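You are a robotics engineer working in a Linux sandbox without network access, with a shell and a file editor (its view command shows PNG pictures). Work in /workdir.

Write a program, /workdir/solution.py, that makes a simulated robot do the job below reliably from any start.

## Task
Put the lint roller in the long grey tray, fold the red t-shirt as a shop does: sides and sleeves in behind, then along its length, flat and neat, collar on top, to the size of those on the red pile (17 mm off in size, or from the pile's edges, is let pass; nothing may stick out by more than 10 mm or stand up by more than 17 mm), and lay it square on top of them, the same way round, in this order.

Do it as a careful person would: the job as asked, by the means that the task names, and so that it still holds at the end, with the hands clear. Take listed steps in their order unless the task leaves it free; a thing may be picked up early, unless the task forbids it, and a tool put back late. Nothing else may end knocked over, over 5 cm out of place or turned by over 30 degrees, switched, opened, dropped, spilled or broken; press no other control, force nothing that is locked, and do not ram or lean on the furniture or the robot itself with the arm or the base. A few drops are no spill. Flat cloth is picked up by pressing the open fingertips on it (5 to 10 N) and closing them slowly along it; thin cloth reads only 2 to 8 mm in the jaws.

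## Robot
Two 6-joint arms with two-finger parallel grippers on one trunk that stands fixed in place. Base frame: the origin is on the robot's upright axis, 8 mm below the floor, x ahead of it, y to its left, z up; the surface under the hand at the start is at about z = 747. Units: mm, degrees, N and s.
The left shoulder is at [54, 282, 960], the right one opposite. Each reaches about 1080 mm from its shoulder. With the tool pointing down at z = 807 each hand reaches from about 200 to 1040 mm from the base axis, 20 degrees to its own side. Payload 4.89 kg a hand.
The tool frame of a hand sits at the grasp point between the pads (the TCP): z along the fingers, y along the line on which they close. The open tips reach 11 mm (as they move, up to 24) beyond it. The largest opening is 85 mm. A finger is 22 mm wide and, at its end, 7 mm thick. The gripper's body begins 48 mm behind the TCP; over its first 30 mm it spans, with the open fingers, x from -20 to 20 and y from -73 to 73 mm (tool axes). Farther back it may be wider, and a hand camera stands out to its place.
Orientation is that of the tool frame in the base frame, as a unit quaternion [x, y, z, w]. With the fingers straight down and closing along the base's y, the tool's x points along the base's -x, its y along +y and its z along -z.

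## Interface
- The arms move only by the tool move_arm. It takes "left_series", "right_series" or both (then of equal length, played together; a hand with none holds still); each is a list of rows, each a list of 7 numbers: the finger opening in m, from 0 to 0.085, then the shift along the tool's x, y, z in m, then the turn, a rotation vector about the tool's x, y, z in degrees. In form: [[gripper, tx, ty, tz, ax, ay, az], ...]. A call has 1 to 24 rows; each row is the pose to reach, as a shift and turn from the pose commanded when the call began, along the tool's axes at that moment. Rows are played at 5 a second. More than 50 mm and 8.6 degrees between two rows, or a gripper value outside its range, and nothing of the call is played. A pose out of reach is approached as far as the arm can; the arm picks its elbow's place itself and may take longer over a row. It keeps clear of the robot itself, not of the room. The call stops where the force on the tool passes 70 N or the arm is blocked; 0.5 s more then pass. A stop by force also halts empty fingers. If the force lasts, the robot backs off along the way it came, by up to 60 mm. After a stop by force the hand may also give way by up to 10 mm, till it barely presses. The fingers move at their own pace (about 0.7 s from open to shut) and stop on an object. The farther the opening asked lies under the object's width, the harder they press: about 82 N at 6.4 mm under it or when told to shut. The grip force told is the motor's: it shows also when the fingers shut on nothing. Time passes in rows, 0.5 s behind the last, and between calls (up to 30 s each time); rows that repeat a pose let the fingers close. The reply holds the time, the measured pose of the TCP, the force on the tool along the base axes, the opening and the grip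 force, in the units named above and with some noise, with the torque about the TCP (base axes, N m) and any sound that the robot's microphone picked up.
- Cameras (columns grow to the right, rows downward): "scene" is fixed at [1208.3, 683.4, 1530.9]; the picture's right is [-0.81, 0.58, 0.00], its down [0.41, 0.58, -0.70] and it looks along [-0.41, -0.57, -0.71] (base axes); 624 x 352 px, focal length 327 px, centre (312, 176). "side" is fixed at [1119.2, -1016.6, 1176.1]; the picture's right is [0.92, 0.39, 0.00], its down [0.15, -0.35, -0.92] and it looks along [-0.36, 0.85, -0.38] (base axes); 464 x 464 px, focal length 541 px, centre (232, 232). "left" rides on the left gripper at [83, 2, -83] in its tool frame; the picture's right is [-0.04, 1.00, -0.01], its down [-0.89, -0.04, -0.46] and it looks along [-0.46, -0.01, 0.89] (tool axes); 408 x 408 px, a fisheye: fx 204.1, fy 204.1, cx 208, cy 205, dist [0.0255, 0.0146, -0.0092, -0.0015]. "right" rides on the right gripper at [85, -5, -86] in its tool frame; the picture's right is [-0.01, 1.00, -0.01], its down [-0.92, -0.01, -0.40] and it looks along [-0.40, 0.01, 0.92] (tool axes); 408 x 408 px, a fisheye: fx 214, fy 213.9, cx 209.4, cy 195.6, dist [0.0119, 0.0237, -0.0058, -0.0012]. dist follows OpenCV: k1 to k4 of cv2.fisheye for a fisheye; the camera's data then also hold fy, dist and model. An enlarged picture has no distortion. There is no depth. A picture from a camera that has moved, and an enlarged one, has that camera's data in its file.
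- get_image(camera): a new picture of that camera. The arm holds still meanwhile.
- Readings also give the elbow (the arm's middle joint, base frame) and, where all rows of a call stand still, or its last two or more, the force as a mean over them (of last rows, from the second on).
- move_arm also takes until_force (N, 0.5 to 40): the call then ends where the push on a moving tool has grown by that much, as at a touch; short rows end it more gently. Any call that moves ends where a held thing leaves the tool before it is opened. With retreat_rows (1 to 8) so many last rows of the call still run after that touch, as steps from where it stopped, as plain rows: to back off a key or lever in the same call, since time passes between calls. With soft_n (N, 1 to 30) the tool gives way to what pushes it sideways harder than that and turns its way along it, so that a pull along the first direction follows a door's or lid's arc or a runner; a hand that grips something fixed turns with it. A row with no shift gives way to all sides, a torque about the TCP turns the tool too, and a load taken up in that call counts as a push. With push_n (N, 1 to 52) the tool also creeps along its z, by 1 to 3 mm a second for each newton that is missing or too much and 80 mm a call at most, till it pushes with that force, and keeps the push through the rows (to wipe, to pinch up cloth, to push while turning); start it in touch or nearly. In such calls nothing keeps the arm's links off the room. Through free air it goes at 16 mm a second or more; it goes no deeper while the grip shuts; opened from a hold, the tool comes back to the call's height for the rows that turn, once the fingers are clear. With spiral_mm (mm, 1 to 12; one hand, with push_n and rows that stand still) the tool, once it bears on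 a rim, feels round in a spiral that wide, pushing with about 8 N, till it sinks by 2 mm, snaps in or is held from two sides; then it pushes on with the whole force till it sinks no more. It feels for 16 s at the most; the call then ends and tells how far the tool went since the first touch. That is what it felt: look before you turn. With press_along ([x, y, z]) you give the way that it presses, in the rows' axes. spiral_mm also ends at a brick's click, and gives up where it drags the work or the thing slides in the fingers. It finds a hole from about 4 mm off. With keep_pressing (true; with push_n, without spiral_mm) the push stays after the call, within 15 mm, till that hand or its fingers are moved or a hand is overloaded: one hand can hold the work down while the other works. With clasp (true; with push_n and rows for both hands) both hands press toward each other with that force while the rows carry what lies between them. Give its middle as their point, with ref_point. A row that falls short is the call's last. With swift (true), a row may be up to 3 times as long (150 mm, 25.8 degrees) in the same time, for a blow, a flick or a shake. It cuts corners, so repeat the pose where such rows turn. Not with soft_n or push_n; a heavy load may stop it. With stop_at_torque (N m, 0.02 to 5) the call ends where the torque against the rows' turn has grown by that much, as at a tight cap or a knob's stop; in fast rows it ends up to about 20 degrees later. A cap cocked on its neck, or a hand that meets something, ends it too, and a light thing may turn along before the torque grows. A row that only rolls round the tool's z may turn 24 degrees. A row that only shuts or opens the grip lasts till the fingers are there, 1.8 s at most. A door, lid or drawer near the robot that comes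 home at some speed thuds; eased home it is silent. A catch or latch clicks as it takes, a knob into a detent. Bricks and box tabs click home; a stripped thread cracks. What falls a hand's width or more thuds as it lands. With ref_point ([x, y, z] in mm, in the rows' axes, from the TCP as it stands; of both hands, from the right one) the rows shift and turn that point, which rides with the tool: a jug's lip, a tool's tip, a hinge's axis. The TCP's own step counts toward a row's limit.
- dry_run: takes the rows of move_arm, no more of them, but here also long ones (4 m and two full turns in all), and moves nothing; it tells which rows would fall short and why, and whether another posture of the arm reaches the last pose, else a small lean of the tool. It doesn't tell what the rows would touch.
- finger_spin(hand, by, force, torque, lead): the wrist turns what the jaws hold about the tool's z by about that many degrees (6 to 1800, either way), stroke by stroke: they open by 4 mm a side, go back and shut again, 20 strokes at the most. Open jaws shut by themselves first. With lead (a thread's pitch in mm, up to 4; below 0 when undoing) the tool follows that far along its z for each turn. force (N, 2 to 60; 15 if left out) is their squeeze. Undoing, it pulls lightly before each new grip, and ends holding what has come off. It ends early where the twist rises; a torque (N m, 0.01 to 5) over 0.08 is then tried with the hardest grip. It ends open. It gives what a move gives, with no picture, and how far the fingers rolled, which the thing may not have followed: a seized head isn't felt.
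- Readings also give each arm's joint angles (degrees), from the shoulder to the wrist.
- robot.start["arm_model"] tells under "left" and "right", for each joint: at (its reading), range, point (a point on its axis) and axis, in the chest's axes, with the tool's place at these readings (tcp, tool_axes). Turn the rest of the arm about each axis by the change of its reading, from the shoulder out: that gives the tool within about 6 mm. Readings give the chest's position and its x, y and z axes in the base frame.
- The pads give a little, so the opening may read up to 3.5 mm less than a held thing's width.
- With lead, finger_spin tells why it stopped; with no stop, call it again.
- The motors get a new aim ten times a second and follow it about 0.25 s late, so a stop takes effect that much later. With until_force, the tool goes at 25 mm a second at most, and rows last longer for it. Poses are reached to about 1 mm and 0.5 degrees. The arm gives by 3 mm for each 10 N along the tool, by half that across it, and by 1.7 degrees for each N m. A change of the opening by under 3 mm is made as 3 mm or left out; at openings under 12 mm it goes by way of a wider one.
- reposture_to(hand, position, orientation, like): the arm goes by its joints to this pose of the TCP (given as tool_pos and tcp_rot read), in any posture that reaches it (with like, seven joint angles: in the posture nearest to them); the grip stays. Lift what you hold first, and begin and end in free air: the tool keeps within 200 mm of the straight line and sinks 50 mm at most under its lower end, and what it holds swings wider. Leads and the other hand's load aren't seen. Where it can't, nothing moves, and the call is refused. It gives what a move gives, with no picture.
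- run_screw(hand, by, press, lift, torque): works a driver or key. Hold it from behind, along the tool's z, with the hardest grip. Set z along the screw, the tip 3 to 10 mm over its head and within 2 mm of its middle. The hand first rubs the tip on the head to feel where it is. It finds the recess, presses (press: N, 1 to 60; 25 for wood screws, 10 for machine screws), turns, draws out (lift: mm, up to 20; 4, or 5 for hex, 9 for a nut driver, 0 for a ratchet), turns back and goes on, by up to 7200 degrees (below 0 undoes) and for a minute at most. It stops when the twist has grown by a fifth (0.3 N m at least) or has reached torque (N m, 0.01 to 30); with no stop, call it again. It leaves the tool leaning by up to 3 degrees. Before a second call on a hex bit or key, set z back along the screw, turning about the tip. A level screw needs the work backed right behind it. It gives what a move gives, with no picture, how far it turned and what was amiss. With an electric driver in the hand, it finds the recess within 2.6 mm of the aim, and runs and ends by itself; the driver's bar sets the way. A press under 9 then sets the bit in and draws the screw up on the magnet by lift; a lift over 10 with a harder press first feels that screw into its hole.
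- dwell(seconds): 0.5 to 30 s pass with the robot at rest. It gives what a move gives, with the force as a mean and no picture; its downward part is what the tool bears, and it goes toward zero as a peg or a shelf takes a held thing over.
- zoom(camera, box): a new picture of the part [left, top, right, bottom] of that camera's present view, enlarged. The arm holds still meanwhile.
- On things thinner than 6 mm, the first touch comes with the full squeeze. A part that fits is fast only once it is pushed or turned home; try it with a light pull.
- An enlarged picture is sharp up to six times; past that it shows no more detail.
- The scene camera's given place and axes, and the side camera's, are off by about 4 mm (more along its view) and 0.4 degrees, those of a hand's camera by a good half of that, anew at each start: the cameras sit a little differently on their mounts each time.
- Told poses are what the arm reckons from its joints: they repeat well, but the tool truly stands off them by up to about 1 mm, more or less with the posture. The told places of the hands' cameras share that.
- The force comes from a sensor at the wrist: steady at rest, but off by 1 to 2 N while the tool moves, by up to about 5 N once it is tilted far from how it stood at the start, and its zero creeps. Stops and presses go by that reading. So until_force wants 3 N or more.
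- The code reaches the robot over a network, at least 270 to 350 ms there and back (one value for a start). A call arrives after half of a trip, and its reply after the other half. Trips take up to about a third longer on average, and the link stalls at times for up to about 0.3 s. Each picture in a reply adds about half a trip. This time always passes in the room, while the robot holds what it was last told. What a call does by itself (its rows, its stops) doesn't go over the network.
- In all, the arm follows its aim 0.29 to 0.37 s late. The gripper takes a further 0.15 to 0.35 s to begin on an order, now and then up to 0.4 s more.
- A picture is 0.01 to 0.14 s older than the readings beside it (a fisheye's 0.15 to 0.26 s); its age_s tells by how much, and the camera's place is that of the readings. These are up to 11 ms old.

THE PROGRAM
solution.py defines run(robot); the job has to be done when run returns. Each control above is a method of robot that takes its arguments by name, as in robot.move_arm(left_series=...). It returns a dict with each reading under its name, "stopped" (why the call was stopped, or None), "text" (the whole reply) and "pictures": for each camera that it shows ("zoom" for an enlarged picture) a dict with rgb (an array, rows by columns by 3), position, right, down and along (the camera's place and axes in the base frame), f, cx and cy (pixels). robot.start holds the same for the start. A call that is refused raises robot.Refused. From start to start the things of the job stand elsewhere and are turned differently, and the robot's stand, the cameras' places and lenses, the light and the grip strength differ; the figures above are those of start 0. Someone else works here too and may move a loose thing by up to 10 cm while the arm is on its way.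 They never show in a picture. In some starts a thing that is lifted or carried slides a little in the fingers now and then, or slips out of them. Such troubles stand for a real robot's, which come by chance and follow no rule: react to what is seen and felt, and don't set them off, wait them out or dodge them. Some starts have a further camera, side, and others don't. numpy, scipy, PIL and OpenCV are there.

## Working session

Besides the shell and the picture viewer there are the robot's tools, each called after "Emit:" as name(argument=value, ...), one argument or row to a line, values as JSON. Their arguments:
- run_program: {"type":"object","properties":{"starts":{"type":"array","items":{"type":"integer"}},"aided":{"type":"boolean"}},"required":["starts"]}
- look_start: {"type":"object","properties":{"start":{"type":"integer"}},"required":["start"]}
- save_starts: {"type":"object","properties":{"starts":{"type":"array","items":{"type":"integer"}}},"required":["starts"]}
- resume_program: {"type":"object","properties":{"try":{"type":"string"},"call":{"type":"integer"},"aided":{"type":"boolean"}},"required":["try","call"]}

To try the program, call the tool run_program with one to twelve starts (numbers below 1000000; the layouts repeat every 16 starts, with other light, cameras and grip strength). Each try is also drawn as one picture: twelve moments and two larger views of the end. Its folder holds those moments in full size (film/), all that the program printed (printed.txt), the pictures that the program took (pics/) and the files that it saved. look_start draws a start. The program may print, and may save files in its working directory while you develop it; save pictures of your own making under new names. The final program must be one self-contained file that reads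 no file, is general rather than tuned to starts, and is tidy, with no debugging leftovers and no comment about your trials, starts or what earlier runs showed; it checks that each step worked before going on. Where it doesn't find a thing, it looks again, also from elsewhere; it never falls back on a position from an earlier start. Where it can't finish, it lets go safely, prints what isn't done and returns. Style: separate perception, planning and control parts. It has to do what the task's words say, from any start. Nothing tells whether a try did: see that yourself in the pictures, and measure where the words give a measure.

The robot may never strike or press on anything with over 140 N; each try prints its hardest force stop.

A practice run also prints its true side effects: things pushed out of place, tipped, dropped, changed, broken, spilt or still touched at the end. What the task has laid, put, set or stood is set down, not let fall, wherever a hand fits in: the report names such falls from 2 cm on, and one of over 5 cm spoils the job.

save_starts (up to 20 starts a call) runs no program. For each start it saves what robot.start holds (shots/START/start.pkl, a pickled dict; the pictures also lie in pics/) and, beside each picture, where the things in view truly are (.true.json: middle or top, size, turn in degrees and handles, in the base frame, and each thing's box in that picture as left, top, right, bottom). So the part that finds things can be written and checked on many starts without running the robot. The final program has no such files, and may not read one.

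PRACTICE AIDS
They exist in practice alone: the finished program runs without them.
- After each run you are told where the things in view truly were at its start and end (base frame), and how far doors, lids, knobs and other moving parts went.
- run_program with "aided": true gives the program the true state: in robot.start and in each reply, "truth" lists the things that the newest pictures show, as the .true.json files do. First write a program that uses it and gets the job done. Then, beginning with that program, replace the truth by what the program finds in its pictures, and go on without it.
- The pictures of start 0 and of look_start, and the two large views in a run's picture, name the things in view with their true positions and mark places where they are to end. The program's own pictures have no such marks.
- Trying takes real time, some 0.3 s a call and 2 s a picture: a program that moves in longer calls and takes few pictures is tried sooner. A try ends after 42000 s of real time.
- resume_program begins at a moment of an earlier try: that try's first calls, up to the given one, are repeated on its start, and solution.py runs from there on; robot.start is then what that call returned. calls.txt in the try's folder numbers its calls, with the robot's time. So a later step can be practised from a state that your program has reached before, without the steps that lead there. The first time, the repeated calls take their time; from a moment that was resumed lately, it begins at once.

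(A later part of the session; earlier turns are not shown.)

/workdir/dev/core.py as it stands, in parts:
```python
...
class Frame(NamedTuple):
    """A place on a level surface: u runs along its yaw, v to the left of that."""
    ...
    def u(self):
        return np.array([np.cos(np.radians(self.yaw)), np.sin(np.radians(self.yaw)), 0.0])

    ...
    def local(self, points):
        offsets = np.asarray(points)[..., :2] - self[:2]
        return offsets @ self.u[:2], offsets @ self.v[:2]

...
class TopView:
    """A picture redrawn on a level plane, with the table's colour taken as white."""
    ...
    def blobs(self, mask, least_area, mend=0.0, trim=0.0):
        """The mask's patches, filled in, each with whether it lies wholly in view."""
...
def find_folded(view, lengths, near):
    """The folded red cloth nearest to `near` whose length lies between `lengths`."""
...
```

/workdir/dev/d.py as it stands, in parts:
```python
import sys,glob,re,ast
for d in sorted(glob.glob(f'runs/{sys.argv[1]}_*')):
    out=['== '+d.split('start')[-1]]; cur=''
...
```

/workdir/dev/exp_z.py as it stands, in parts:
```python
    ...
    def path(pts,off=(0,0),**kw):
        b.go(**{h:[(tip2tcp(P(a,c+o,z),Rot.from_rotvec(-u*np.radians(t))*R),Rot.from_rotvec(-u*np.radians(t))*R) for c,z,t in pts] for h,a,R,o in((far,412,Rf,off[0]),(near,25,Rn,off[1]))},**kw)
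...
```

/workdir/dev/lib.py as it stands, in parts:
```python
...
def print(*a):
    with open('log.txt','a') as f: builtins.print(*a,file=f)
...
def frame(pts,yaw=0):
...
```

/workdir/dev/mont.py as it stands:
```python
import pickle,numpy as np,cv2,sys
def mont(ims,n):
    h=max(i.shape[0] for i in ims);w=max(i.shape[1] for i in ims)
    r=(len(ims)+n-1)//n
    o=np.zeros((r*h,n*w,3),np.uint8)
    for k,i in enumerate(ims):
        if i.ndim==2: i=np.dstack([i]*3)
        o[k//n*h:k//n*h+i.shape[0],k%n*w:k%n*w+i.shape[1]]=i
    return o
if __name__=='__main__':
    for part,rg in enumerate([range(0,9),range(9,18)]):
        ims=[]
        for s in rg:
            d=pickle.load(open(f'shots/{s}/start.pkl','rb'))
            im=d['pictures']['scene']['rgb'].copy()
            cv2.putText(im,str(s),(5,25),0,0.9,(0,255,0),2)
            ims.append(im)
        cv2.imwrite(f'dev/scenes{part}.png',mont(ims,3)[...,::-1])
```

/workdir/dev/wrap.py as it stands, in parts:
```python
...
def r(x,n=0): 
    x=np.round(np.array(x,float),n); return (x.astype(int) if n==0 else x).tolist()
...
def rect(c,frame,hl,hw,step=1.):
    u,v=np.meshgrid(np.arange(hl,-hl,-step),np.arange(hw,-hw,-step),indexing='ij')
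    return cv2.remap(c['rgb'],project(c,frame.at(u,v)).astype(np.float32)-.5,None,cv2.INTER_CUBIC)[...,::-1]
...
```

Emit:
run_program(
  starts=[288,290,291,292,294,296,297,298,299,300,301,303],
)

```text
start 288: the program ran to its end; ended at 229 s after 96 calls; force stops 0; side effects: none; picture: runs/020_start288/film.png
truly, at the start (base frame, mm): lint roller middle [896.0, 390.0, 771.0], turned -151.0 degrees; roller tray top [903.0, -479.0, 751.0], turned -93.0 degrees; red t-shirt middle [781.0, -27.0, 750.0], its own corners (two of the hem, then the upper outer ends) [[545.0, 134.0, 749.0], [554.0, -199.0, 750.0], [902.0, -276.0, 750.0], [889.0, 229.0, 750.0]], the middle of its top edge [984.0, -21.0, 749.0], 100% lying open; folded red t-shirt middle [673.0, -428.0, 799.0], turned -92.0 degrees; folded red t-shirt middle [672.0, -429.0, 778.0], turned -91.0 degrees; folded red t-shirt middle [678.0, -437.0, 757.0], turned -94.0 degrees; long grey tray middle [903.0, -479.0, 760.0], turned -93.0 degrees
truly, at the end (base frame, mm): lint roller middle [903.0, -483.0, 774.0], turned 177.0 degrees; roller tray top [903.0, -479.0, 751.0], turned -93.0 degrees; red t-shirt middle [663.0, -428.0, 822.0], its own corners (two of the hem, then the upper outer ends) [[774.0, -394.0, 817.0], [757.0, -432.0, 823.0], [708.0, -369.0, 820.0], [692.0, -492.0, 824.0]], the middle of its top edge [771.0, -431.0, 821.0], 26% lying open; folded red t-shirt middle [670.0, -427.0, 799.0], turned -91.0 degrees; folded red t-shirt middle [669.0, -427.0, 778.0], turned -90.0 degrees; folded red t-shirt middle [675.0, -435.0, 757.0], turned -93.0 degrees
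Done: the lint roller is in the tray and the folded shirt is on the pile.

start 290: the program ran to its end; ended at 226 s after 99 calls; force stops 0; side effects: none; picture: runs/020_start290/film.png
truly, at the start (base frame, mm): lint roller middle [849.0, 359.0, 757.0], turned 35.0 degrees; roller tray top [836.0, -448.0, 740.0], turned -103.0 degrees; red t-shirt middle [733.0, -27.0, 738.0], its own corners (two of the hem, then the upper outer ends) [[503.0, 142.0, 738.0], [500.0, -191.0, 738.0], [845.0, -281.0, 739.0], [850.0, 224.0, 739.0]], the middle of its top edge [936.0, -29.0, 737.0], 100% lying open; folded red t-shirt middle [559.0, -439.0, 788.0], turned -92.0 degrees; folded red t-shirt middle [561.0, -436.0, 767.0], turned -91.0 degrees; folded red t-shirt middle [567.0, -444.0, 746.0], turned -93.0 degrees; long grey tray middle [836.0, -448.0, 748.0], turned -103.0 degrees
truly, at the end (base frame, mm): lint roller middle [837.0, -443.0, 761.0], turned -14.0 degrees; roller tray top [836.0, -448.0, 740.0], turned -103.0 degrees; red t-shirt middle [546.0, -440.0, 809.0], its own corners (two of the hem, then the upper outer ends) [[649.0, -397.0, 806.0], [647.0, -460.0, 808.0], [583.0, -381.0, 807.0], [572.0, -508.0, 811.0]], the middle of its top edge [664.0, -454.0, 806.0], 29% lying open; folded red t-shirt middle [556.0, -438.0, 788.0], turned -91.0 degrees; folded red t-shirt middle [560.0, -435.0, 767.0], turned -90.0 degrees; folded red t-shirt middle [566.0, -443.0, 746.0], turned -93.0 degrees
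Done: the lint roller is in the tray and the folded shirt is on the pile.

start 291: the program ran to its end; ended at 202 s after 83 calls; force stops 0; side effects: none; picture: runs/020_start291/film.png
truly, at the start (base frame, mm): lint roller middle [599.0, 416.0, 753.0], turned -118.0 degrees; roller tray top [866.0, -334.0, 735.0], turned -97.0 degrees; red t-shirt middle [766.0, 94.0, 734.0], its own corners (two of the hem, then the upper outer ends) [[512.0, 225.0, 733.0], [682.0, 47.0, 737.0], [907.0, -146.0, 733.0], [844.0, 354.0, 733.0]], the middle of its top edge [963.0, 115.0, 733.0], 98% lying open; folded red t-shirt middle [660.0, -309.0, 783.0], turned -82.0 degrees; folded red t-shirt middle [661.0, -304.0, 762.0], turned -80.0 degrees; folded red t-shirt middle [668.0, -311.0, 741.0], turned -83.0 degrees; long grey tray middle [866.0, -334.0, 743.0], turned -97.0 degrees
truly, at the end (base frame, mm): lint roller middle [861.0, -335.0, 757.0], turned 175.0 degrees; roller tray top [866.0, -334.0, 735.0], turned -97.0 degrees; red t-shirt middle [642.0, -312.0, 804.0], its own corners (two of the hem, then the upper outer ends) [[751.0, -265.0, 795.0], [750.0, -309.0, 803.0], [693.0, -273.0, 802.0], [680.0, -368.0, 808.0]], the middle of its top edge [743.0, -283.0, 804.0], 26% lying open; folded red t-shirt middle [657.0, -308.0, 783.0], turned -81.0 degrees; folded red t-shirt middle [658.0, -303.0, 762.0], turned -80.0 degrees; folded red t-shirt middle [665.0, -310.0, 741.0], turned -82.0 degrees
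Done: the lint roller is in the tray and the folded shirt is on the pile.

start 292: the program ran to its end; ended at 223 s after 101 calls; force stops 0; side effects: none; picture: runs/020_start292/film.png
truly, at the start (base frame, mm): lint roller middle [738.0, 365.0, 757.0], turned 130.0 degrees; roller tray top [848.0, -448.0, 739.0], turned -102.0 degrees; red t-shirt middle [759.0, -25.0, 738.0], its own corners (two of the hem, then the upper outer ends) [[535.0, 152.0, 737.0], [519.0, -180.0, 738.0], [861.0, -282.0, 738.0], [885.0, 222.0, 738.0]], the middle of its top edge [961.0, -34.0, 737.0], 100% lying open; folded red t-shirt middle [589.0, -410.0, 787.0], turned -100.0 degrees; folded red t-shirt middle [587.0, -412.0, 766.0], turned -99.0 degrees; folded red t-shirt middle [592.0, -420.0, 745.0], turned -102.0 degrees; long grey tray middle [848.0, -448.0, 748.0], turned -102.0 degrees
truly, at the end (base frame, mm): lint roller middle [847.0, -443.0, 761.0], turned -10.0 degrees; roller tray top [847.0, -448.0, 739.0], turned -102.0 degrees; red t-shirt middle [574.0, -410.0, 808.0], its own corners (two of the hem, then the upper outer ends) [[688.0, -382.0, 802.0], [674.0, -438.0, 807.0], [628.0, -366.0, 807.0], [590.0, -481.0, 811.0]], the middle of its top edge [683.0, -439.0, 807.0], 28% lying open; folded red t-shirt middle [589.0, -410.0, 787.0], turned -100.0 degrees; folded red t-shirt middle [587.0, -412.0, 766.0], turned -99.0 degrees; folded red t-shirt middle [592.0, -420.0, 745.0], turned -102.0 degrees
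Stopped: the shirt lies on the pile, but a part of it sticks out. Not done: lay it square on the pile; take the hands clear.

start 294: the program ran to its end; ended at 290 s after 119 calls; force stops 0; side effects: none; picture: runs/020_start294/film.png
truly, at the start (base frame, mm): lint roller middle [723.0, 353.0, 754.0], turned -93.0 degrees; roller tray top [872.0, -389.0, 737.0], turned -68.0 degrees; red t-shirt middle [752.0, 50.0, 737.0], its own corners (two of the hem, then the upper outer ends) [[513.0, 192.0, 735.0], [539.0, -139.0, 735.0], [853.0, -97.0, 748.0], [852.0, 304.0, 736.0]], the middle of its top edge [956.0, 57.0, 735.0], 96% lying open; folded red t-shirt middle [646.0, -310.0, 785.0], turned -93.0 degrees; folded red t-shirt middle [644.0, -312.0, 764.0], turned -91.0 degrees; folded red t-shirt middle [650.0, -320.0, 743.0], turned -94.0 degrees
truly, at the end (base frame, mm): lint roller middle [874.0, -392.0, 758.0], turned -158.0 degrees; roller tray top [872.0, -389.0, 737.0], turned -68.0 degrees; red t-shirt middle [633.0, -310.0, 806.0], its own corners (two of the hem, then the upper outer ends) [[736.0, -278.0, 803.0], [724.0, -330.0, 807.0], [690.0, -279.0, 804.0], [680.0, -362.0, 810.0]], the middle of its top edge [746.0, -318.0, 801.0], 29% lying open; folded red t-shirt middle [643.0, -311.0, 785.0], turned -93.0 degrees; folded red t-shirt middle [644.0, -312.0, 764.0], turned -91.0 degrees; folded red t-shirt middle [650.0, -320.0, 743.0], turned -94.0 degrees
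Done: the lint roller is in the tray and the folded shirt is on the pile.

start 296: the program ran to its end; ended at 233 s after 98 calls; force stops 0; side effects: none; picture: runs/020_start296/film.png
truly, at the start (base frame, mm): lint roller middle [711.0, 377.0, 765.0], turned -70.0 degrees; roller tray top [940.0, -331.0, 748.0], turned -83.0 degrees; red t-shirt middle [769.0, 39.0, 747.0], its own corners (two of the hem, then the upper outer ends) [[516.0, 172.0, 746.0], [567.0, -158.0, 747.0], [923.0, -187.0, 746.0], [865.0, 287.0, 745.0]], the middle of its top edge [958.0, 65.0, 762.0], 100% lying open; folded red t-shirt middle [685.0, -410.0, 796.0], turned -93.0 degrees; folded red t-shirt middle [684.0, -416.0, 775.0], turned -92.0 degrees; folded red t-shirt middle [690.0, -424.0, 754.0], turned -95.0 degrees
truly, at the end (base frame, mm): lint roller middle [944.0, -336.0, 769.0], turned -173.0 degrees; roller tray top [941.0, -331.0, 748.0], turned -83.0 degrees; red t-shirt middle [674.0, -407.0, 818.0], its own corners (two of the hem, then the upper outer ends) [[780.0, -383.0, 816.0], [775.0, -457.0, 813.0], [706.0, -347.0, 820.0], [731.0, -453.0, 815.0]], the middle of its top edge [786.0, -415.0, 816.0], 27% lying open; folded red t-shirt middle [685.0, -411.0, 796.0], turned -93.0 degrees; folded red t-shirt middle [683.0, -416.0, 775.0], turned -92.0 degrees; folded red t-shirt middle [689.0, -424.0, 754.0], turned -95.0 degrees
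Done: the lint roller is in the tray and the folded shirt is on the pile.

start 297: the program ran to its end; ended at 216 s after 93 calls; force stops 0; side effects: none; picture: runs/020_start297/film.png
truly, at the start (base frame, mm): lint roller middle [704.0, 385.0, 760.0], turned 137.0 degrees; roller tray top [848.0, -425.0, 742.0], turned -103.0 degrees; red t-shirt middle [766.0, -12.0, 742.0], its own corners (two of the hem, then the upper outer ends) [[719.0, 66.0, 757.0], [524.0, -167.0, 743.0], [870.0, -264.0, 741.0], [877.0, 241.0, 741.0]], the middle of its top edge [961.0, -12.0, 740.0], 94% lying open; folded red t-shirt middle [583.0, -360.0, 790.0], turned -93.0 degrees; folded red t-shirt middle [584.0, -358.0, 769.0], turned -91.0 degrees; folded red t-shirt middle [589.0, -365.0, 748.0], turned -94.0 degrees; long grey tray middle [848.0, -425.0, 751.0], turned -103.0 degrees
truly, at the end (base frame, mm): lint roller middle [849.0, -422.0, 764.0], turned -12.0 degrees; roller tray top [848.0, -425.0, 742.0], turned -103.0 degrees; red t-shirt middle [575.0, -356.0, 812.0], its own corners (two of the hem, then the upper outer ends) [[687.0, -322.0, 809.0], [686.0, -398.0, 811.0], [604.0, -299.0, 816.0], [620.0, -396.0, 811.0]], the middle of its top edge [682.0, -360.0, 816.0], 26% lying open; folded red t-shirt middle [582.0, -360.0, 790.0], turned -92.0 degrees; folded red t-shirt middle [584.0, -358.0, 769.0], turned -91.0 degrees; folded red t-shirt middle [589.0, -365.0, 748.0], turned -94.0 degrees
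Done: the lint roller is in the tray and the folded shirt is on the pile.

start 298: the program ran to its end; ended at 230 s after 97 calls; force stops 0; side effects: none; picture: runs/020_start298/film.png
truly, at the start (base frame, mm): lint roller middle [798.0, 410.0, 758.0], turned -66.0 degrees; roller tray top [866.0, -378.0, 740.0], turned -98.0 degrees; red t-shirt middle [776.0, 45.0, 739.0], its own corners (two of the hem, then the upper outer ends) [[641.0, 146.0, 754.0], [533.0, -102.0, 738.0], [874.0, -213.0, 739.0], [902.0, 290.0, 738.0]], the middle of its top edge [977.0, 33.0, 738.0], 100% lying open; folded red t-shirt middle [610.0, -330.0, 788.0], turned -92.0 degrees; folded red t-shirt middle [611.0, -327.0, 767.0], turned -91.0 degrees; folded red t-shirt middle [617.0, -335.0, 746.0], turned -94.0 degrees; long grey tray middle [866.0, -378.0, 749.0], turned -98.0 degrees
truly, at the end (base frame, mm): lint roller middle [865.0, -380.0, 761.0], turned 172.0 degrees; roller tray top [866.0, -378.0, 740.0], turned -98.0 degrees; red t-shirt middle [605.0, -327.0, 809.0], its own corners (two of the hem, then the upper outer ends) [[705.0, -281.0, 807.0], [712.0, -377.0, 805.0], [664.0, -296.0, 811.0], [665.0, -341.0, 803.0]], the middle of its top edge [716.0, -331.0, 805.0], 30% lying open; folded red t-shirt middle [609.0, -331.0, 788.0], turned -93.0 degrees; folded red t-shirt middle [611.0, -327.0, 767.0], turned -91.0 degrees; folded red t-shirt middle [617.0, -335.0, 746.0], turned -94.0 degrees
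Stopped: the shirt lies on the pile, but it differs from the others in size and it does not lie square and a part of it sticks out. Not done: lay it square on the pile; take the hands clear.

start 299: the program ran to its end; ended at 250 s after 98 calls; force stops 0; side effects: none; picture: runs/020_start299/film.png
truly, at the start (base frame, mm): lint roller middle [897.0, 307.0, 763.0], turned -114.0 degrees; roller tray top [939.0, -487.0, 746.0], turned -108.0 degrees; red t-shirt middle [789.0, -55.0, 744.0], its own corners (two of the hem, then the upper outer ends) [[550.0, 101.0, 744.0], [565.0, -231.0, 744.0], [915.0, -302.0, 745.0], [892.0, 202.0, 745.0]], the middle of its top edge [992.0, -46.0, 744.0], 100% lying open; folded red t-shirt middle [659.0, -476.0, 794.0], turned -99.0 degrees; folded red t-shirt middle [658.0, -481.0, 773.0], turned -97.0 degrees; folded red t-shirt middle [663.0, -489.0, 752.0], turned -100.0 degrees
truly, at the end (base frame, mm): lint roller middle [935.0, -484.0, 767.0], turned 162.0 degrees; roller tray top [939.0, -487.0, 746.0], turned -108.0 degrees; red t-shirt middle [644.0, -470.0, 816.0], its own corners (two of the hem, then the upper outer ends) [[733.0, -441.0, 811.0], [729.0, -489.0, 817.0], [690.0, -440.0, 812.0], [700.0, -516.0, 821.0]], the middle of its top edge [760.0, -493.0, 806.0], 30% lying open; folded red t-shirt middle [651.0, -471.0, 794.0], turned -97.0 degrees; folded red t-shirt middle [650.0, -475.0, 773.0], turned -96.0 degrees; folded red t-shirt middle [655.0, -483.0, 752.0], turned -98.0 degrees
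Done: the lint roller is in the tray and the folded shirt is on the pile.

start 300: the program ran to its end; ended at 227 s after 93 calls; force stops 0; side effects: none; picture: runs/020_start300/film.png
truly, at the start (base frame, mm): lint roller middle [671.0, 373.0, 765.0], turned 26.0 degrees; roller tray top [898.0, -414.0, 747.0], turned -110.0 degrees; red t-shirt middle [763.0, 28.0, 746.0], its own corners (two of the hem, then the upper outer ends) [[518.0, 169.0, 745.0], [552.0, -163.0, 745.0], [910.0, -200.0, 745.0], [860.0, 280.0, 745.0]], the middle of its top edge [952.0, 61.0, 745.0], 100% lying open; folded red t-shirt middle [648.0, -343.0, 795.0], turned -95.0 degrees; folded red t-shirt middle [646.0, -347.0, 774.0], turned -94.0 degrees; folded red t-shirt middle [652.0, -355.0, 753.0], turned -96.0 degrees; long grey tray middle [898.0, -414.0, 755.0], turned -110.0 degrees
truly, at the end (base frame, mm): lint roller middle [900.0, -409.0, 768.0], turned -20.0 degrees; roller tray top [898.0, -414.0, 747.0], turned -110.0 degrees; red t-shirt middle [638.0, -340.0, 816.0], its own corners (two of the hem, then the upper outer ends) [[744.0, -319.0, 814.0], [724.0, -396.0, 814.0], [674.0, -274.0, 820.0], [697.0, -374.0, 812.0]], the middle of its top edge [749.0, -357.0, 813.0], 28% lying open; folded red t-shirt middle [647.0, -343.0, 795.0], turned -95.0 degrees; folded red t-shirt middle [646.0, -347.0, 774.0], turned -94.0 degrees; folded red t-shirt middle [651.0, -355.0, 753.0], turned -96.0 degrees
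Done: the lint roller is in the tray and the folded shirt is on the pile.

start 301: the program ran to its end; ended at 227 s after 95 calls; force stops 0; side effects: none; picture: runs/020_start301/film.png
truly, at the start (base frame, mm): lint roller middle [689.0, 454.0, 768.0], turned -66.0 degrees; roller tray top [880.0, -363.0, 751.0], turned -114.0 degrees; red t-shirt middle [765.0, 54.0, 749.0], its own corners (two of the hem, then the upper outer ends) [[520.0, 200.0, 749.0], [549.0, -132.0, 749.0], [902.0, -187.0, 750.0], [858.0, 315.0, 750.0]], the middle of its top edge [967.0, 72.0, 748.0], 100% lying open; folded red t-shirt middle [627.0, -375.0, 799.0], turned -91.0 degrees; folded red t-shirt middle [626.0, -376.0, 778.0], turned -90.0 degrees; folded red t-shirt middle [632.0, -384.0, 757.0], turned -92.0 degrees
truly, at the end (base frame, mm): lint roller middle [878.0, -362.0, 772.0], turned 155.0 degrees; roller tray top [880.0, -363.0, 751.0], turned -114.0 degrees; red t-shirt middle [613.0, -376.0, 821.0], its own corners (two of the hem, then the upper outer ends) [[725.0, -349.0, 812.0], [721.0, -385.0, 819.0], [671.0, -346.0, 819.0], [631.0, -440.0, 823.0]], the middle of its top edge [718.0, -368.0, 821.0], 26% lying open; folded red t-shirt middle [626.0, -375.0, 799.0], turned -91.0 degrees; folded red t-shirt middle [625.0, -375.0, 778.0], turned -89.0 degrees; folded red t-shirt middle [631.0, -383.0, 757.0], turned -92.0 degrees
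Done: the lint roller is in the tray and the folded shirt is on the pile.

start 303: the program ran to its end; ended at 223 s after 95 calls; force stops 0; side effects: none; picture: runs/020_start303/film.png
truly, at the start (base frame, mm): lint roller middle [733.0, 326.0, 769.0], turned 88.0 degrees; roller tray top [893.0, -474.0, 751.0], turned -95.0 degrees; red t-shirt middle [786.0, -39.0, 750.0], its own corners (two of the hem, then the upper outer ends) [[555.0, 125.0, 749.0], [559.0, -209.0, 749.0], [912.0, -277.0, 749.0], [906.0, 201.0, 749.0]], the middle of its top edge [979.0, -21.0, 749.0], 100% lying open; folded red t-shirt middle [617.0, -436.0, 799.0], turned -100.0 degrees; folded red t-shirt middle [615.0, -439.0, 778.0], turned -99.0 degrees; folded red t-shirt middle [620.0, -448.0, 757.0], turned -102.0 degrees; long grey tray middle [893.0, -474.0, 760.0], turned -95.0 degrees
truly, at the end (base frame, mm): lint roller middle [898.0, -468.0, 773.0], turned -5.0 degrees; roller tray top [895.0, -474.0, 751.0], turned -95.0 degrees; red t-shirt middle [603.0, -434.0, 820.0], its own corners (two of the hem, then the upper outer ends) [[714.0, -427.0, 818.0], [706.0, -489.0, 814.0], [639.0, -375.0, 824.0], [651.0, -477.0, 818.0]], the middle of its top edge [708.0, -459.0, 818.0], 27% lying open; folded red t-shirt middle [615.0, -436.0, 799.0], turned -100.0 degrees; folded red t-shirt middle [613.0, -439.0, 778.0], turned -99.0 degrees; folded red t-shirt middle [618.0, -447.0, 757.0], turned -102.0 degrees
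Done: the lint roller is in the tray and the folded shirt is on the pile.
```

```bash
cd /workdir; ls runs/020_start288 runs/020_start288/pics runs/020_start288/film; cat runs/020_start288/pics/$(ls runs/020_start288/pics | grep json | tail -1); tail -30 runs/020_start288/calls.txt | cut -c1-200; cat dev/st.py
```

```text
runs/020_start288:
calls.txt
film
film.png
pics
printed.txt
solution.py

runs/020_start288/film:
00_0s.png
01_23s.png
02_34s.png
03_55s.png
04_68s.png
05_88s.png
06_99s.png
07_123s.png
08_140s.png
09_171s.png
10_195s.png
11_229s.png

runs/020_start288/pics:
000_left.json
000_left.png
000_right.json
000_right.png
000_scene.json
000_scene.png
000_side.json
000_side.png
002_left.json
002_left.png
003_right.json
003_right.png
006_right.json
006_right.png
008_right.json
008_right.png
010_zoom.json
010_zoom.png
013_left.json
013_left.png
014_zoom.json
014_zoom.png
016_left.json
016_left.png
031_left.json
031_left.png
032_zoom.json
032_zoom.png
035_right.json
035_right.png
046_right.json
046_right.png
054_right.json
054_right.png
055_zoom.json
055_zoom.png
057_right.json
057_right.png
058_zoom.json
058_zoom.png
061_right.json
061_right.png
062_zoom.json
062_zoom.png
067_right.json
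067_right.png
085_left.json
085_left.png
097_left.json
097_left.png
098_zoom.json
098_zoom.png
100_right.json
100_right.png
101_zoom.json
101_zoom.png
121_right.json
121_right.png
122_zoom.json
122_zoom.png
{"position": [655.3, -426.7, 1150.8], "right": [-0.0875, 0.995, -0.0469], "down": [0.8897, 0.0993, 0.4457], "along": [0.4481, -0.0028, -0.8939], "f": 272.4, "cx": 169.6, "cy": 379.4, "age_s": 0.248}67 150.3 s move_arm
68 152.1 s move_arm
69 156.9 s move_arm
70 160.0 s move_arm
71 163.8 s move_arm
72 166.8 s move_arm
73 171.0 s move_arm
74 171.4 s get_image
75 171.9 s zoom
76 175.8 s move_arm
77 176.2 s get_image
78 176.7 s zoom
79 179.3 s move_arm
80 179.7 s dry_run
81 183.9 s move_arm
82 186.1 s move_arm
83 188.4 s move_arm
84 191.3 s move_arm
85 195.3 s move_arm
86 199.0 s move_arm
87 202.4 s move_arm
88 204.8 s move_arm
89 210.0 s move_arm
90 213.8 s move_arm
91 218.4 s move_arm
92 223.2 s move_arm
93 225.3 s move_arm
94 225.7 s get_image
95 226.2 s zoom
96 228.8 s move_arm
import sys,glob,pickle,time,re; sys.path.insert(0,'/workdir/dev')
from wrap import *
from mont import mont
def relief(cs,P,hl=135,hw=120,hs=np.arange(-6,62,1.5)):
    u,v=np.meshgrid(np.arange(hl,-hl,-1.),np.arange(hw,-hw,-1.),indexing='ij')
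    gs=[np.log(c['rgb'].astype(np.float32).sum(-1)+10) for c in cs]
    S=[]
    B=lambda x,s:cv2.GaussianBlur(x,(0,0),s)
    for h in hs:
        a,b=[cv2.remap(g,project(c,P.at(u,v,h)).astype(np.float32)-.5,None,cv2.INTER_LINEAR) for g,c in zip(gs,cs)]
        a,b=[B(x,.8)-B(x,2.5) for x in (a,b)]
        a,b=[x/np.sqrt(B(x*x,2)+1e-5) for x in (a,b)]
        S.append(B(a*b,5))
    S=ndimage.gaussian_filter1d(np.array(S),1,axis=0); H=hs[S.argmax(0)]; Q=S.max(0)
    H=ndimage.median_filter(H,7)
    pts=P.at(u,v); pts[...,2]+=H
    im=cv2.remap(cs[0]['rgb'],project(cs[0],pts).astype(np.float32)-.5,None,cv2.INTER_LINEAR)[...,::-1]
    return H,Q,im
def show(f):
    cs,P=pickle.load(open(f,'rb')); H,Q,im=relief(cs,P)
    red=(im[...,2].astype(int)-im[...,1])>0.2*im[...,2]; red=ndimage.binary_fill_holes(red)
    ok=(Q>0.3)&red
    col=cv2.applyColorMap(np.uint8(np.clip(H/50,0,1)*255),cv2.COLORMAP_TURBO); col[~ok]=0
    for lv in (10,20,30,40):
        m=(H>lv)&ok; col[m&~ndimage.binary_erosion((H>lv))]=255 if lv>=30 else 90
    inn=ndimage.binary_erosion(ok,iterations=3)
    t='%s med%.0f p90 %.0f max%.0f'%(f.split('start')[-1].replace('stereo_','')[:-4],*np.percentile(H[inn],[50,90,99.7]))
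    cv2.putText(col,t,(2,12),0,0.42,(255,255,255),1)
    return np.vstack([im,col])
if __name__=='__main__':
    ims=[show(f) for f in sys.argv[2:]]
    cv2.imwrite('dev/a.png',mont(ims,int(sys.argv[1])))
```

View /workdir/runs/020_start288/film.png

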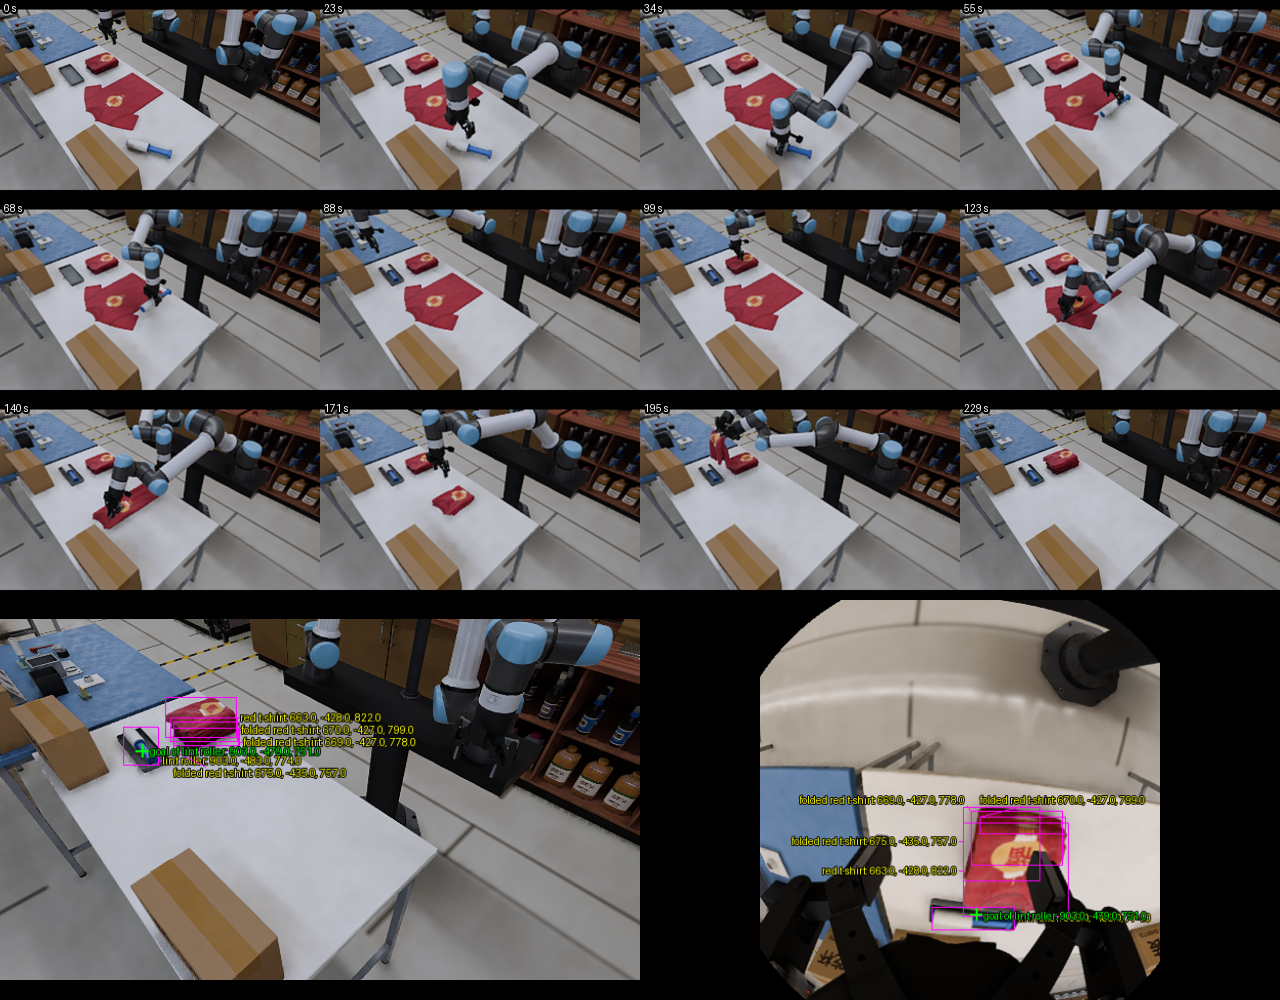

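```bash
cd /workdir && cat > dev/u.py <<'E'
"""unaided batch: python dev/u.py BATCH  -> dev/a.png (strip, packet, stack per start); truth of pile top at end in dev/ends.txt"""
import sys,glob,json,os; sys.path.insert(0,'/workdir/dev')
from wrap import *
from mont import mont
def load(f):
    c=json.load(open(f[:-4]+'.json')); c={k:(np.array(v) if isinstance(v,list) else v) for k,v in c.items()}
    c['rgb']=cv2.imread(f)[...,::-1].copy(); return c
ends={int(l.split()[0]):[float(x) for x in l.split()[1:]] for l in open('dev/ends.txt') if l.strip()}
ims=[]
sel=[int(a) for a in sys.argv[2:]]
for d in sorted(glob.glob(f'runs/{sys.argv[1]}_*')):
    N=int(d.split('start')[-1])
    if sel and N not in sel: continue
    x,y,z,yaw=ends[N][:4]; P=Frame(x,y,z+10.5,yaw+90); T=z-52.5
    fs=sorted(glob.glob(d+'/pics/*.png')); fs=[f for i,f in enumerate(fs) if not(i+1<len(fs) and 'zoom' in fs[i+1])]
    cs=[load(f) for f in fs[-4:]]
    near=lambda c:Frame(c['position'][0]+30,c['position'][1],T)
    s=find_folded(TopView(cs[0],near(cs[0])._replace(z=T+8),290,290),(370,490),near(cs[0]))
    k=find_folded(TopView(cs[1],near(cs[1])._replace(z=T+20),165,165),(170,310),near(cs[1]))
    p=find_folded(TopView(cs[2],P._replace(z=T+52,yaw=0),160,160),(170,310),P)
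    e=find_folded(TopView(cs[3],P._replace(z=T+76,yaw=0),160,160),(170,330),P)
    if None in(s,k,p,e): print(N,'incomplete'); continue
    w=lambda t:str(r(t.widths[np.linspace(0,len(t.widths)-1,4).astype(int)])).replace(' ','')
    v=TopView(cs[3],P._replace(z=T+76),160,160); b=max(v.blobs(v.red,18000,mend=9,trim=3),key=lambda b:b[0].sum())[0]; U,V=P.local(v.xy[b])
    print(N,f'strip L{s.length:.0f}{w(s)} o{s.sticks_out:.0f} | pk L{k.length:.0f}{w(k)} o{k.sticks_out:.0f} | pile {p.length:.0f}x{p.width:.0f} | end L{e.length:.0f}{w(e)} o{e.sticks_out:.0f} u{r([U.min(),U.max()])} v{r([V.min(),V.max()])} yaw{e.frame.yaw-P.yaw:.1f}')
    a=rect(cs[0],s.frame,240,120,1.6); b=rect(cs[1],k.frame,150,120); c=rect(cs[3],P._replace(z=T+76),150,125).copy()
    cv2.rectangle(c,(125-94,150-114),(125+94,150+114),(0,255,0),1); cv2.putText(c,str(N),(2,14),0,.5,(255,0,0),1)
    ims.append(np.hstack([a,b,c]))
cv2.imwrite('dev/a.png',mont(ims,3 if len(ims)>4 else 2))
E
cat > dev/ends.txt <<'E'
288 670 -427 799 -91
290 556 -438 788 -91
291 657 -308 783 -81
292 589 -410 787 -100
294 643 -311 785 -93
296 685 -411 796 -93
297 582 -360 790 -92
298 609 -331 788 -93
299 651 -471 794 -97
300 647 -343 795 -95
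301 626 -375 799 -91
303 615 -436 799 -100
E
python dev/u.py 020
```

```text
288 strip L444[172,176,172,167] o1 | pk L230[167,173,179,186] o6 | pile 220x180 | end L227[168,176,186,188] o4 u[-110, 119] v[-97, 91] yaw0.7
290 strip L440[186,184,175,165] o4 | pk L237[176,178,191,194] o9 | pile 219x178 | end L236[173,181,188,196] o5 u[-114, 122] v[-99, 95] yaw0.0
291 strip L429[180,176,171,164] o5 | pk L217[159,163,173,178] o6 | pile 221x181 | end L226[165,178,188,197] o7 u[-122, 109] v[-98, 99] yaw1.6
292 strip L436[184,180,169,165] o5 | pk L228[174,170,180,184] o6 | pile 220x181 | end L228[172,175,188,201] o14 u[-121, 108] v[-103, 98] yaw-0.6
294 strip L433[179,181,176,169] o1 | pk L232[170,175,185,192] o6 | pile 221x180 | end L235[173,184,196,206] o8 u[-122, 117] v[-104, 101] yaw-0.8
296 strip L435[179,178,174,170] o3 | pk L231[173,171,183,190] o9 | pile 219x178 | end L232[175,177,189,199] o7 u[-119, 114] v[-94, 105] yaw2.2
297 strip L435[186,178,173,166] o8 | pk L225[170,170,181,187] o7 | pile 219x179 | end L223[175,181,192,199] o8 u[-107, 117] v[-94, 106] yaw2.1
298 strip L434[188,186,177,169] o3 | pk L233[172,181,192,205] o11 | pile 219x179 | end L234[176,191,212,225] o13 u[-118, 120] v[-104, 121] yaw3.8
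299 strip L435[186,184,176,168] o2 | pk L232[176,179,194,203] o11 | pile 218x179 | end L234[179,189,199,206] o8 u[-116, 119] v[-101, 104] yaw-0.9
300 strip L435[185,182,174,168] o4 | pk L229[163,174,181,187] o7 | pile 221x181 | end L235[166,178,189,198] o7 u[-117, 117] v[-95, 102] yaw2.3
301 strip L430[173,171,168,164] o2 | pk L218[156,159,170,175] o6 | pile 219x178 | end L222[161,171,182,187] o6 u[-118, 109] v[-97, 90] yaw0.8
303 strip L426[175,171,166,164] o4 | pk L222[160,168,172,177] o6 | pile 218x178 | end L221[167,175,187,196] o6 u[-113, 109] v[-97, 97] yaw1.0
```

View /workdir/dev/a.png

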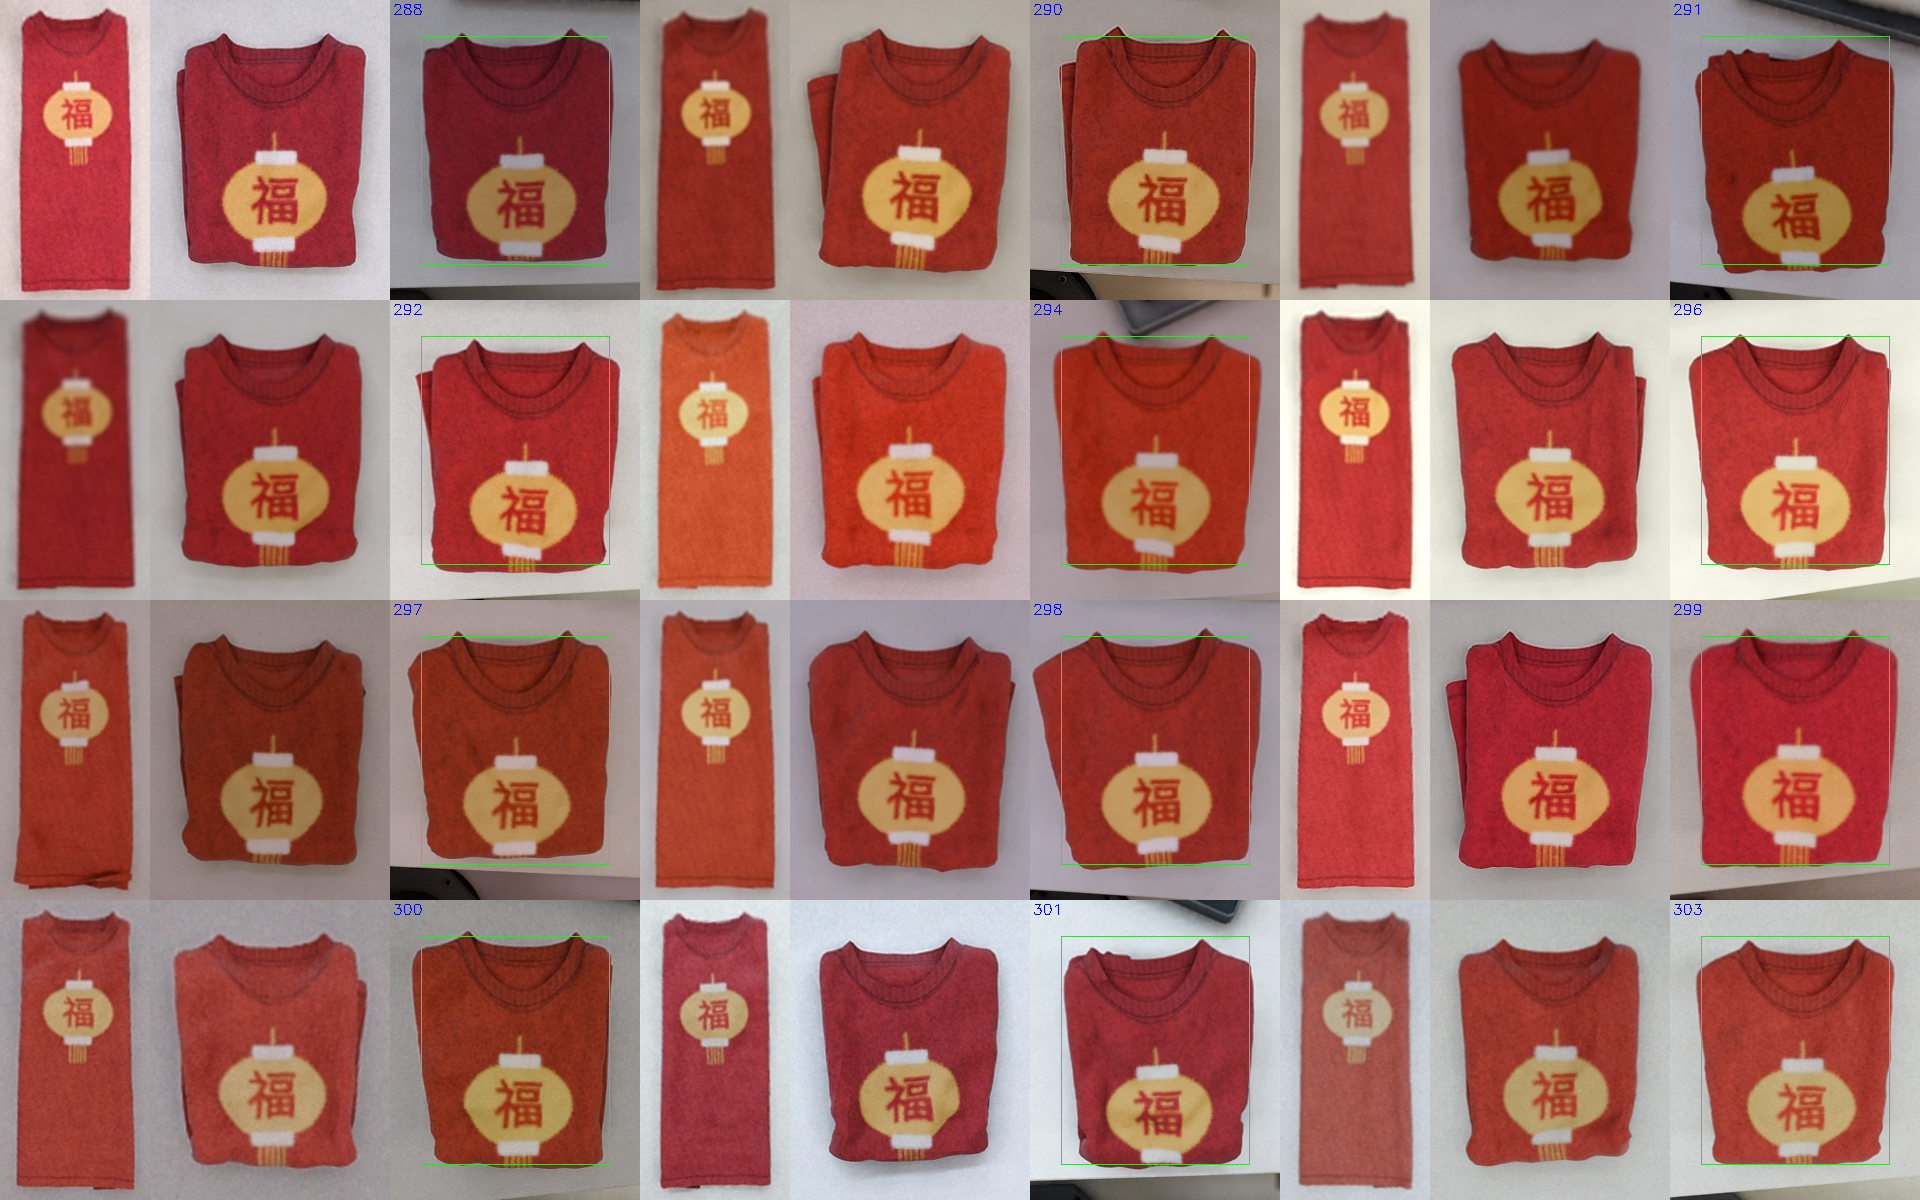

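```bash
cd /workdir && cat > dev/fl.py <<'E'
import sys,glob,json,os; sys.path.insert(0,'/workdir/dev')
from wrap import *
def load(f):
    c=json.load(open(f[:-4]+'.json')); c={k:(np.array(v) if isinstance(v,list) else v) for k,v in c.items()}
    c['rgb']=cv2.imread(f)[...,::-1].copy(); return c
ends={int(l.split()[0]):[float(x) for x in l.split()[1:]] for l in open('dev/ends.txt') if l.strip()}
def ana(c,t,z):
    v=TopView(c,t.frame._replace(z=z),t.length/2+30,140)
    b=max(v.blobs(v.red,18000,mend=9,trim=3),key=lambda b:b[0].sum())[0]
    h=max(v.blobs(b&~v.red&(v.g>0.3),1500,mend=9,trim=25),key=lambda b:b[0].sum())[0]
    pu,pv=t.frame.local(v.xy[h].mean(0))
    U,V=t.frame.local(v.xy[b])
    tips=[(U[m].max(),V[m][U[m]>U[m].max()-3].mean()) for m in((V>10)&(V<75),(V<-10)&(V>-75))]
    nk=np.mean(tips,0); m=abs(U-(nk[0]-30))<3; m2=abs(U-pu)<3
    return f'c{pv:5.1f} nk{nk[1]:5.1f} sh {V[m].max()-nk[1]:3.0f}/{nk[1]-V[m].min():3.0f} mid {V[m2].max()-pv:3.0f}/{pv-V[m2].min():3.0f} lw{np.ptp(t.frame.local(v.xy[h])[1]):.0f}'
for d in sorted(glob.glob(f'runs/{sys.argv[1]}_*')):
    N=int(d.split('start')[-1])
    x,y,z,yaw=ends[N][:4]; P=Frame(x,y,z+10.5,yaw+90); T=z-52.5
    fs=sorted(glob.glob(d+'/pics/*.png')); fs=[f for i,f in enumerate(fs) if not(i+1<len(fs) and 'zoom' in fs[i+1])]
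    cs=[load(f) for f in fs[-4:]]
    near=lambda c:Frame(c['position'][0]+30,c['position'][1],T)
    s=find_folded(TopView(cs[0],near(cs[0])._replace(z=T+8),290,290),(370,490),near(cs[0]))
    k=find_folded(TopView(cs[1],near(cs[1])._replace(z=T+20),165,165),(170,310),near(cs[1]))
    e=find_folded(TopView(cs[3],P._replace(z=T+76,yaw=0),160,160),(170,330),P)
    o=[]
    for a in ((cs[0],s,T+10),(cs[1],k,T+20),(cs[3],e,T+80)):
        try:o.append(ana(*a))
        except Exception as x:o.append('?')
    print(N,f'W{s.width:.0f}',' | '.join(o))
E
python dev/fl.py 020; python dev/d.py 019 | cut -c1-220 | head -50
```

```text
288 W174 c -3.0 nk  3.0 sh  81/ 84 mid  87/ 82 lw107 | c 15.3 nk -5.6 sh  91/ 88 mid  70/ 97 lw72 | ?
290 W179 c -0.5 nk -4.8 sh  86/ 75 mid  85/ 86 lw109 | ? | ?
291 W172 c  1.8 nk  4.8 sh  75/ 85 mid  81/ 86 lw108 | ? | ?
292 W176 c -1.9 nk -1.8 sh  84/ 78 mid  85/ 82 lw106 | c 15.7 nk -1.7 sh  87/ 87 mid  68/ 99 lw71 | c 18.6 nk -6.7 sh 109/ 89 mid  66/101 lw71
294 W179 c  3.3 nk  6.8 sh  75/ 89 mid  83/ 90 lw110 | ? | ?
296 W177 c  1.4 nk  2.1 sh  83/ 84 mid  84/ 87 lw108 | c -0.0 nk  4.5 sh  93/ 86 mid  86/ 85 lw107 | c  1.0 nk -5.3 sh 103/ 90 mid  85/ 87 lw106
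297 W177 c  2.1 nk  6.1 sh  76/ 87 mid  83/ 88 lw108 | ? | ?
298 W183 c -0.6 nk  3.3 sh  79/ 85 mid  88/ 87 lw109 | ? | ?
299 W182 c  0.3 nk -1.7 sh  85/ 81 mid  86/ 87 lw106 | c 16.2 nk-10.6 sh  95/ 89 mid  70/103 lw71 | c-40.8 nk -4.5 sh 105/ 94 mid 132/ 52 lw34
300 W178 c -4.1 nk -6.2 sh  88/ 79 mid  89/ 82 lw111 | ? | ?
301 W169 c  2.2 nk  5.5 sh  75/ 86 mid  81/ 85 lw107 | c-15.1 nk  9.6 sh  79/ 96 mid  96/ 67 lw74 | ?
303 W168 c -2.9 nk -5.9 sh  87/ 77 mid  86/ 79 lw114 | ? | ?
== 272 (141,8)
  !core.Trouble: the lint roller would not go into the tray
== 274 (141,15) g4.0/3.2
 strip L427 [174,175,166] neck v7 top20 g7.6/6.8
 folde L219 [162,160,158,160,167,175,177] hem[87,48][91,-1] neck[94,-3] top38 bite [6.8,6.0]
 stack L218 [155,160,159,162,170,177,177] hem[104,33][100,0] neck[83,-11] top37 corn[[96,86],[-103,76],[-97,-81],[78,-97]] pat32
== 276 (147,8)
  !dry right hand would fall short: row 16 (row 16: the arm would meet the other arm; short by 16.0 mm and 1.0 degrees; another posture of the arm reache
  !dry right hand would fall short: row 15,16,17 (row 15: the arm would meet the other arm; short by 12.0 mm and 1.0 degrees; another posture of the arm  g2.1/2.3
 strip L438 [173,173,170] neck v-3 top25 g6.4/6.0
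 folde L223 [166,156,161,164,167,167,166] hem[102,70][82,14] neck[101,-5] top38 bite [3.9,5.3]
  !core.FellShort: a hand fell short of its way
== 277 (141,8) g3.9/3.2
 strip L441 [183,182,178] neck v-1 top21 g6.9/6.9
 folde L227 [173,169,174,177,179,180,179,178] hem[91,22][82,-3] neck[101,-4] top34 bite [5.5,4.4]
 stack L229 [168,170,178,185,187,191,190,190] hem[102,6][100,-1] neck[102,-3] top34 corn[[91,88],[-97,85],[-91,-83],[96,-95]] pat28
== 278 (141,15) g4.3/3.6
 strip L446 [177,175,170] neck v-12 top24 g7.2/7.9
 folde L234 [169,168,169,171,173,173,175,169] hem[77,37][81,7] neck[104,-11] top39 bite [6.8,6.1]
 stack L233 [165,170,178,185,189,191,191,192] hem[85,22][92,-4] neck[104,-27] top46 corn[[-102,72],[-97,-86],[95,-105],[99,63]] pat32
== 279 (147,8) g3.9/3.1
 strip L439 [181,180,172] neck v-3 top21 g6.8/6.5
 folde L228 [172,168,165,173,178,180,183,186] hem[88,36][85,-15] neck[103,-5] top34 bite [5.7,5.7]
 stack L232 [174,169,170,178,182,185,188,191] hem[96,22][96,-7] neck[95,-2] top35 corn[[86,86],[-111,73],[-99,-84],[90,-97]] pat28
== 280 (141,8) g3.6/2.7
 strip L444 [192,185,171] neck v0 top30 g6.5/7.7
 folde L240 [181,175,177,181,187,190,190,188] hem[85,56][85,-37] neck[109,-4] top45 bite [5.3,5.3]
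 stack L235 [180,179,183,190,197,204,207,208] hem[95,39][95,-22] neck[107,-12] top43 corn[[-100,89],[-107,-79],[95,-102],[90,88]] pat32
== 281 (141,15) g4.0/3.2
 strip L434 [185,181,173] neck v3 top26 g7.2/7.2
 folde L223 [177,169,169,172,170,169,178] hem[88,32][66,-61] neck[94,7] top42 bite [6.8,6.5]
 stack L218 [179,167,172,177,176,179,183] hem[107,16][112,-42] neck[93,21] top43 corn[[107,76],[-94,84],[-84,-91],[92,-85]] pat34
== 282 (147,8) g4.4/4.1
 strip L426 [180,175,164] neck v1 top23 g7.0/7.0
 folde L222 [175,172,172,175,176,179,179] hem[93,30][78,-29] neck[98,-1] top40 bite [6.3,5.9]
 stack L218 [174,171,176,181,187,192,192] hem[102,22][116,-34] neck[96,5] top33 corn[[101,88],[-105,86],[-96,-89],[110,-80]] pat30
== 283 (141,8) g4.1/2.7
 strip L436 [180,179,174] neck v3 top20 g8.0/8.0
 folde L224 [170,163,168,175,179,183,186] hem[91,46][84,-6] neck[100,-5] top31 bite [6.5,6.0]
 stack L222 [170,165,171,178,184,187,191] hem[78,22][81,-14] neck[90,2] top36 corn[[-104,83],[-103,-82],[88,-96],[88,87]] pat32
== 285 (141,15) g3.9/3.1
 strip L429 [175,175,165] neck v1 top21 g7.0/7.0
 folde L219 [166,162,158,163,167,173,176] hem[66,32][82,9] neck[95,-4] top36 bite [6.6,5.5]
 stack L216 [164,163,166,168,172,177,178] hem[116,27][103,5] neck[99,-10] top41 corn[[-86,87],[-90,-71],[89,-93],[115,72]] pat34
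== 286 (147,8) g3.9/2.7
 strip L436 [186,179,174] neck v-10 top20 g7.0/6.6
 folde L222 [179,174,171,175,177,183,183] hem[91,23][88,-12] neck[100,-10] top33 bite [5.9,5.5]
 stack L222 [174,172,168,173,178,184,186] hem[116,20][102,2] neck[109,-4] top37 corn[[109,85],[-85,89],[-79,-88],[105,-87]] pat32
```

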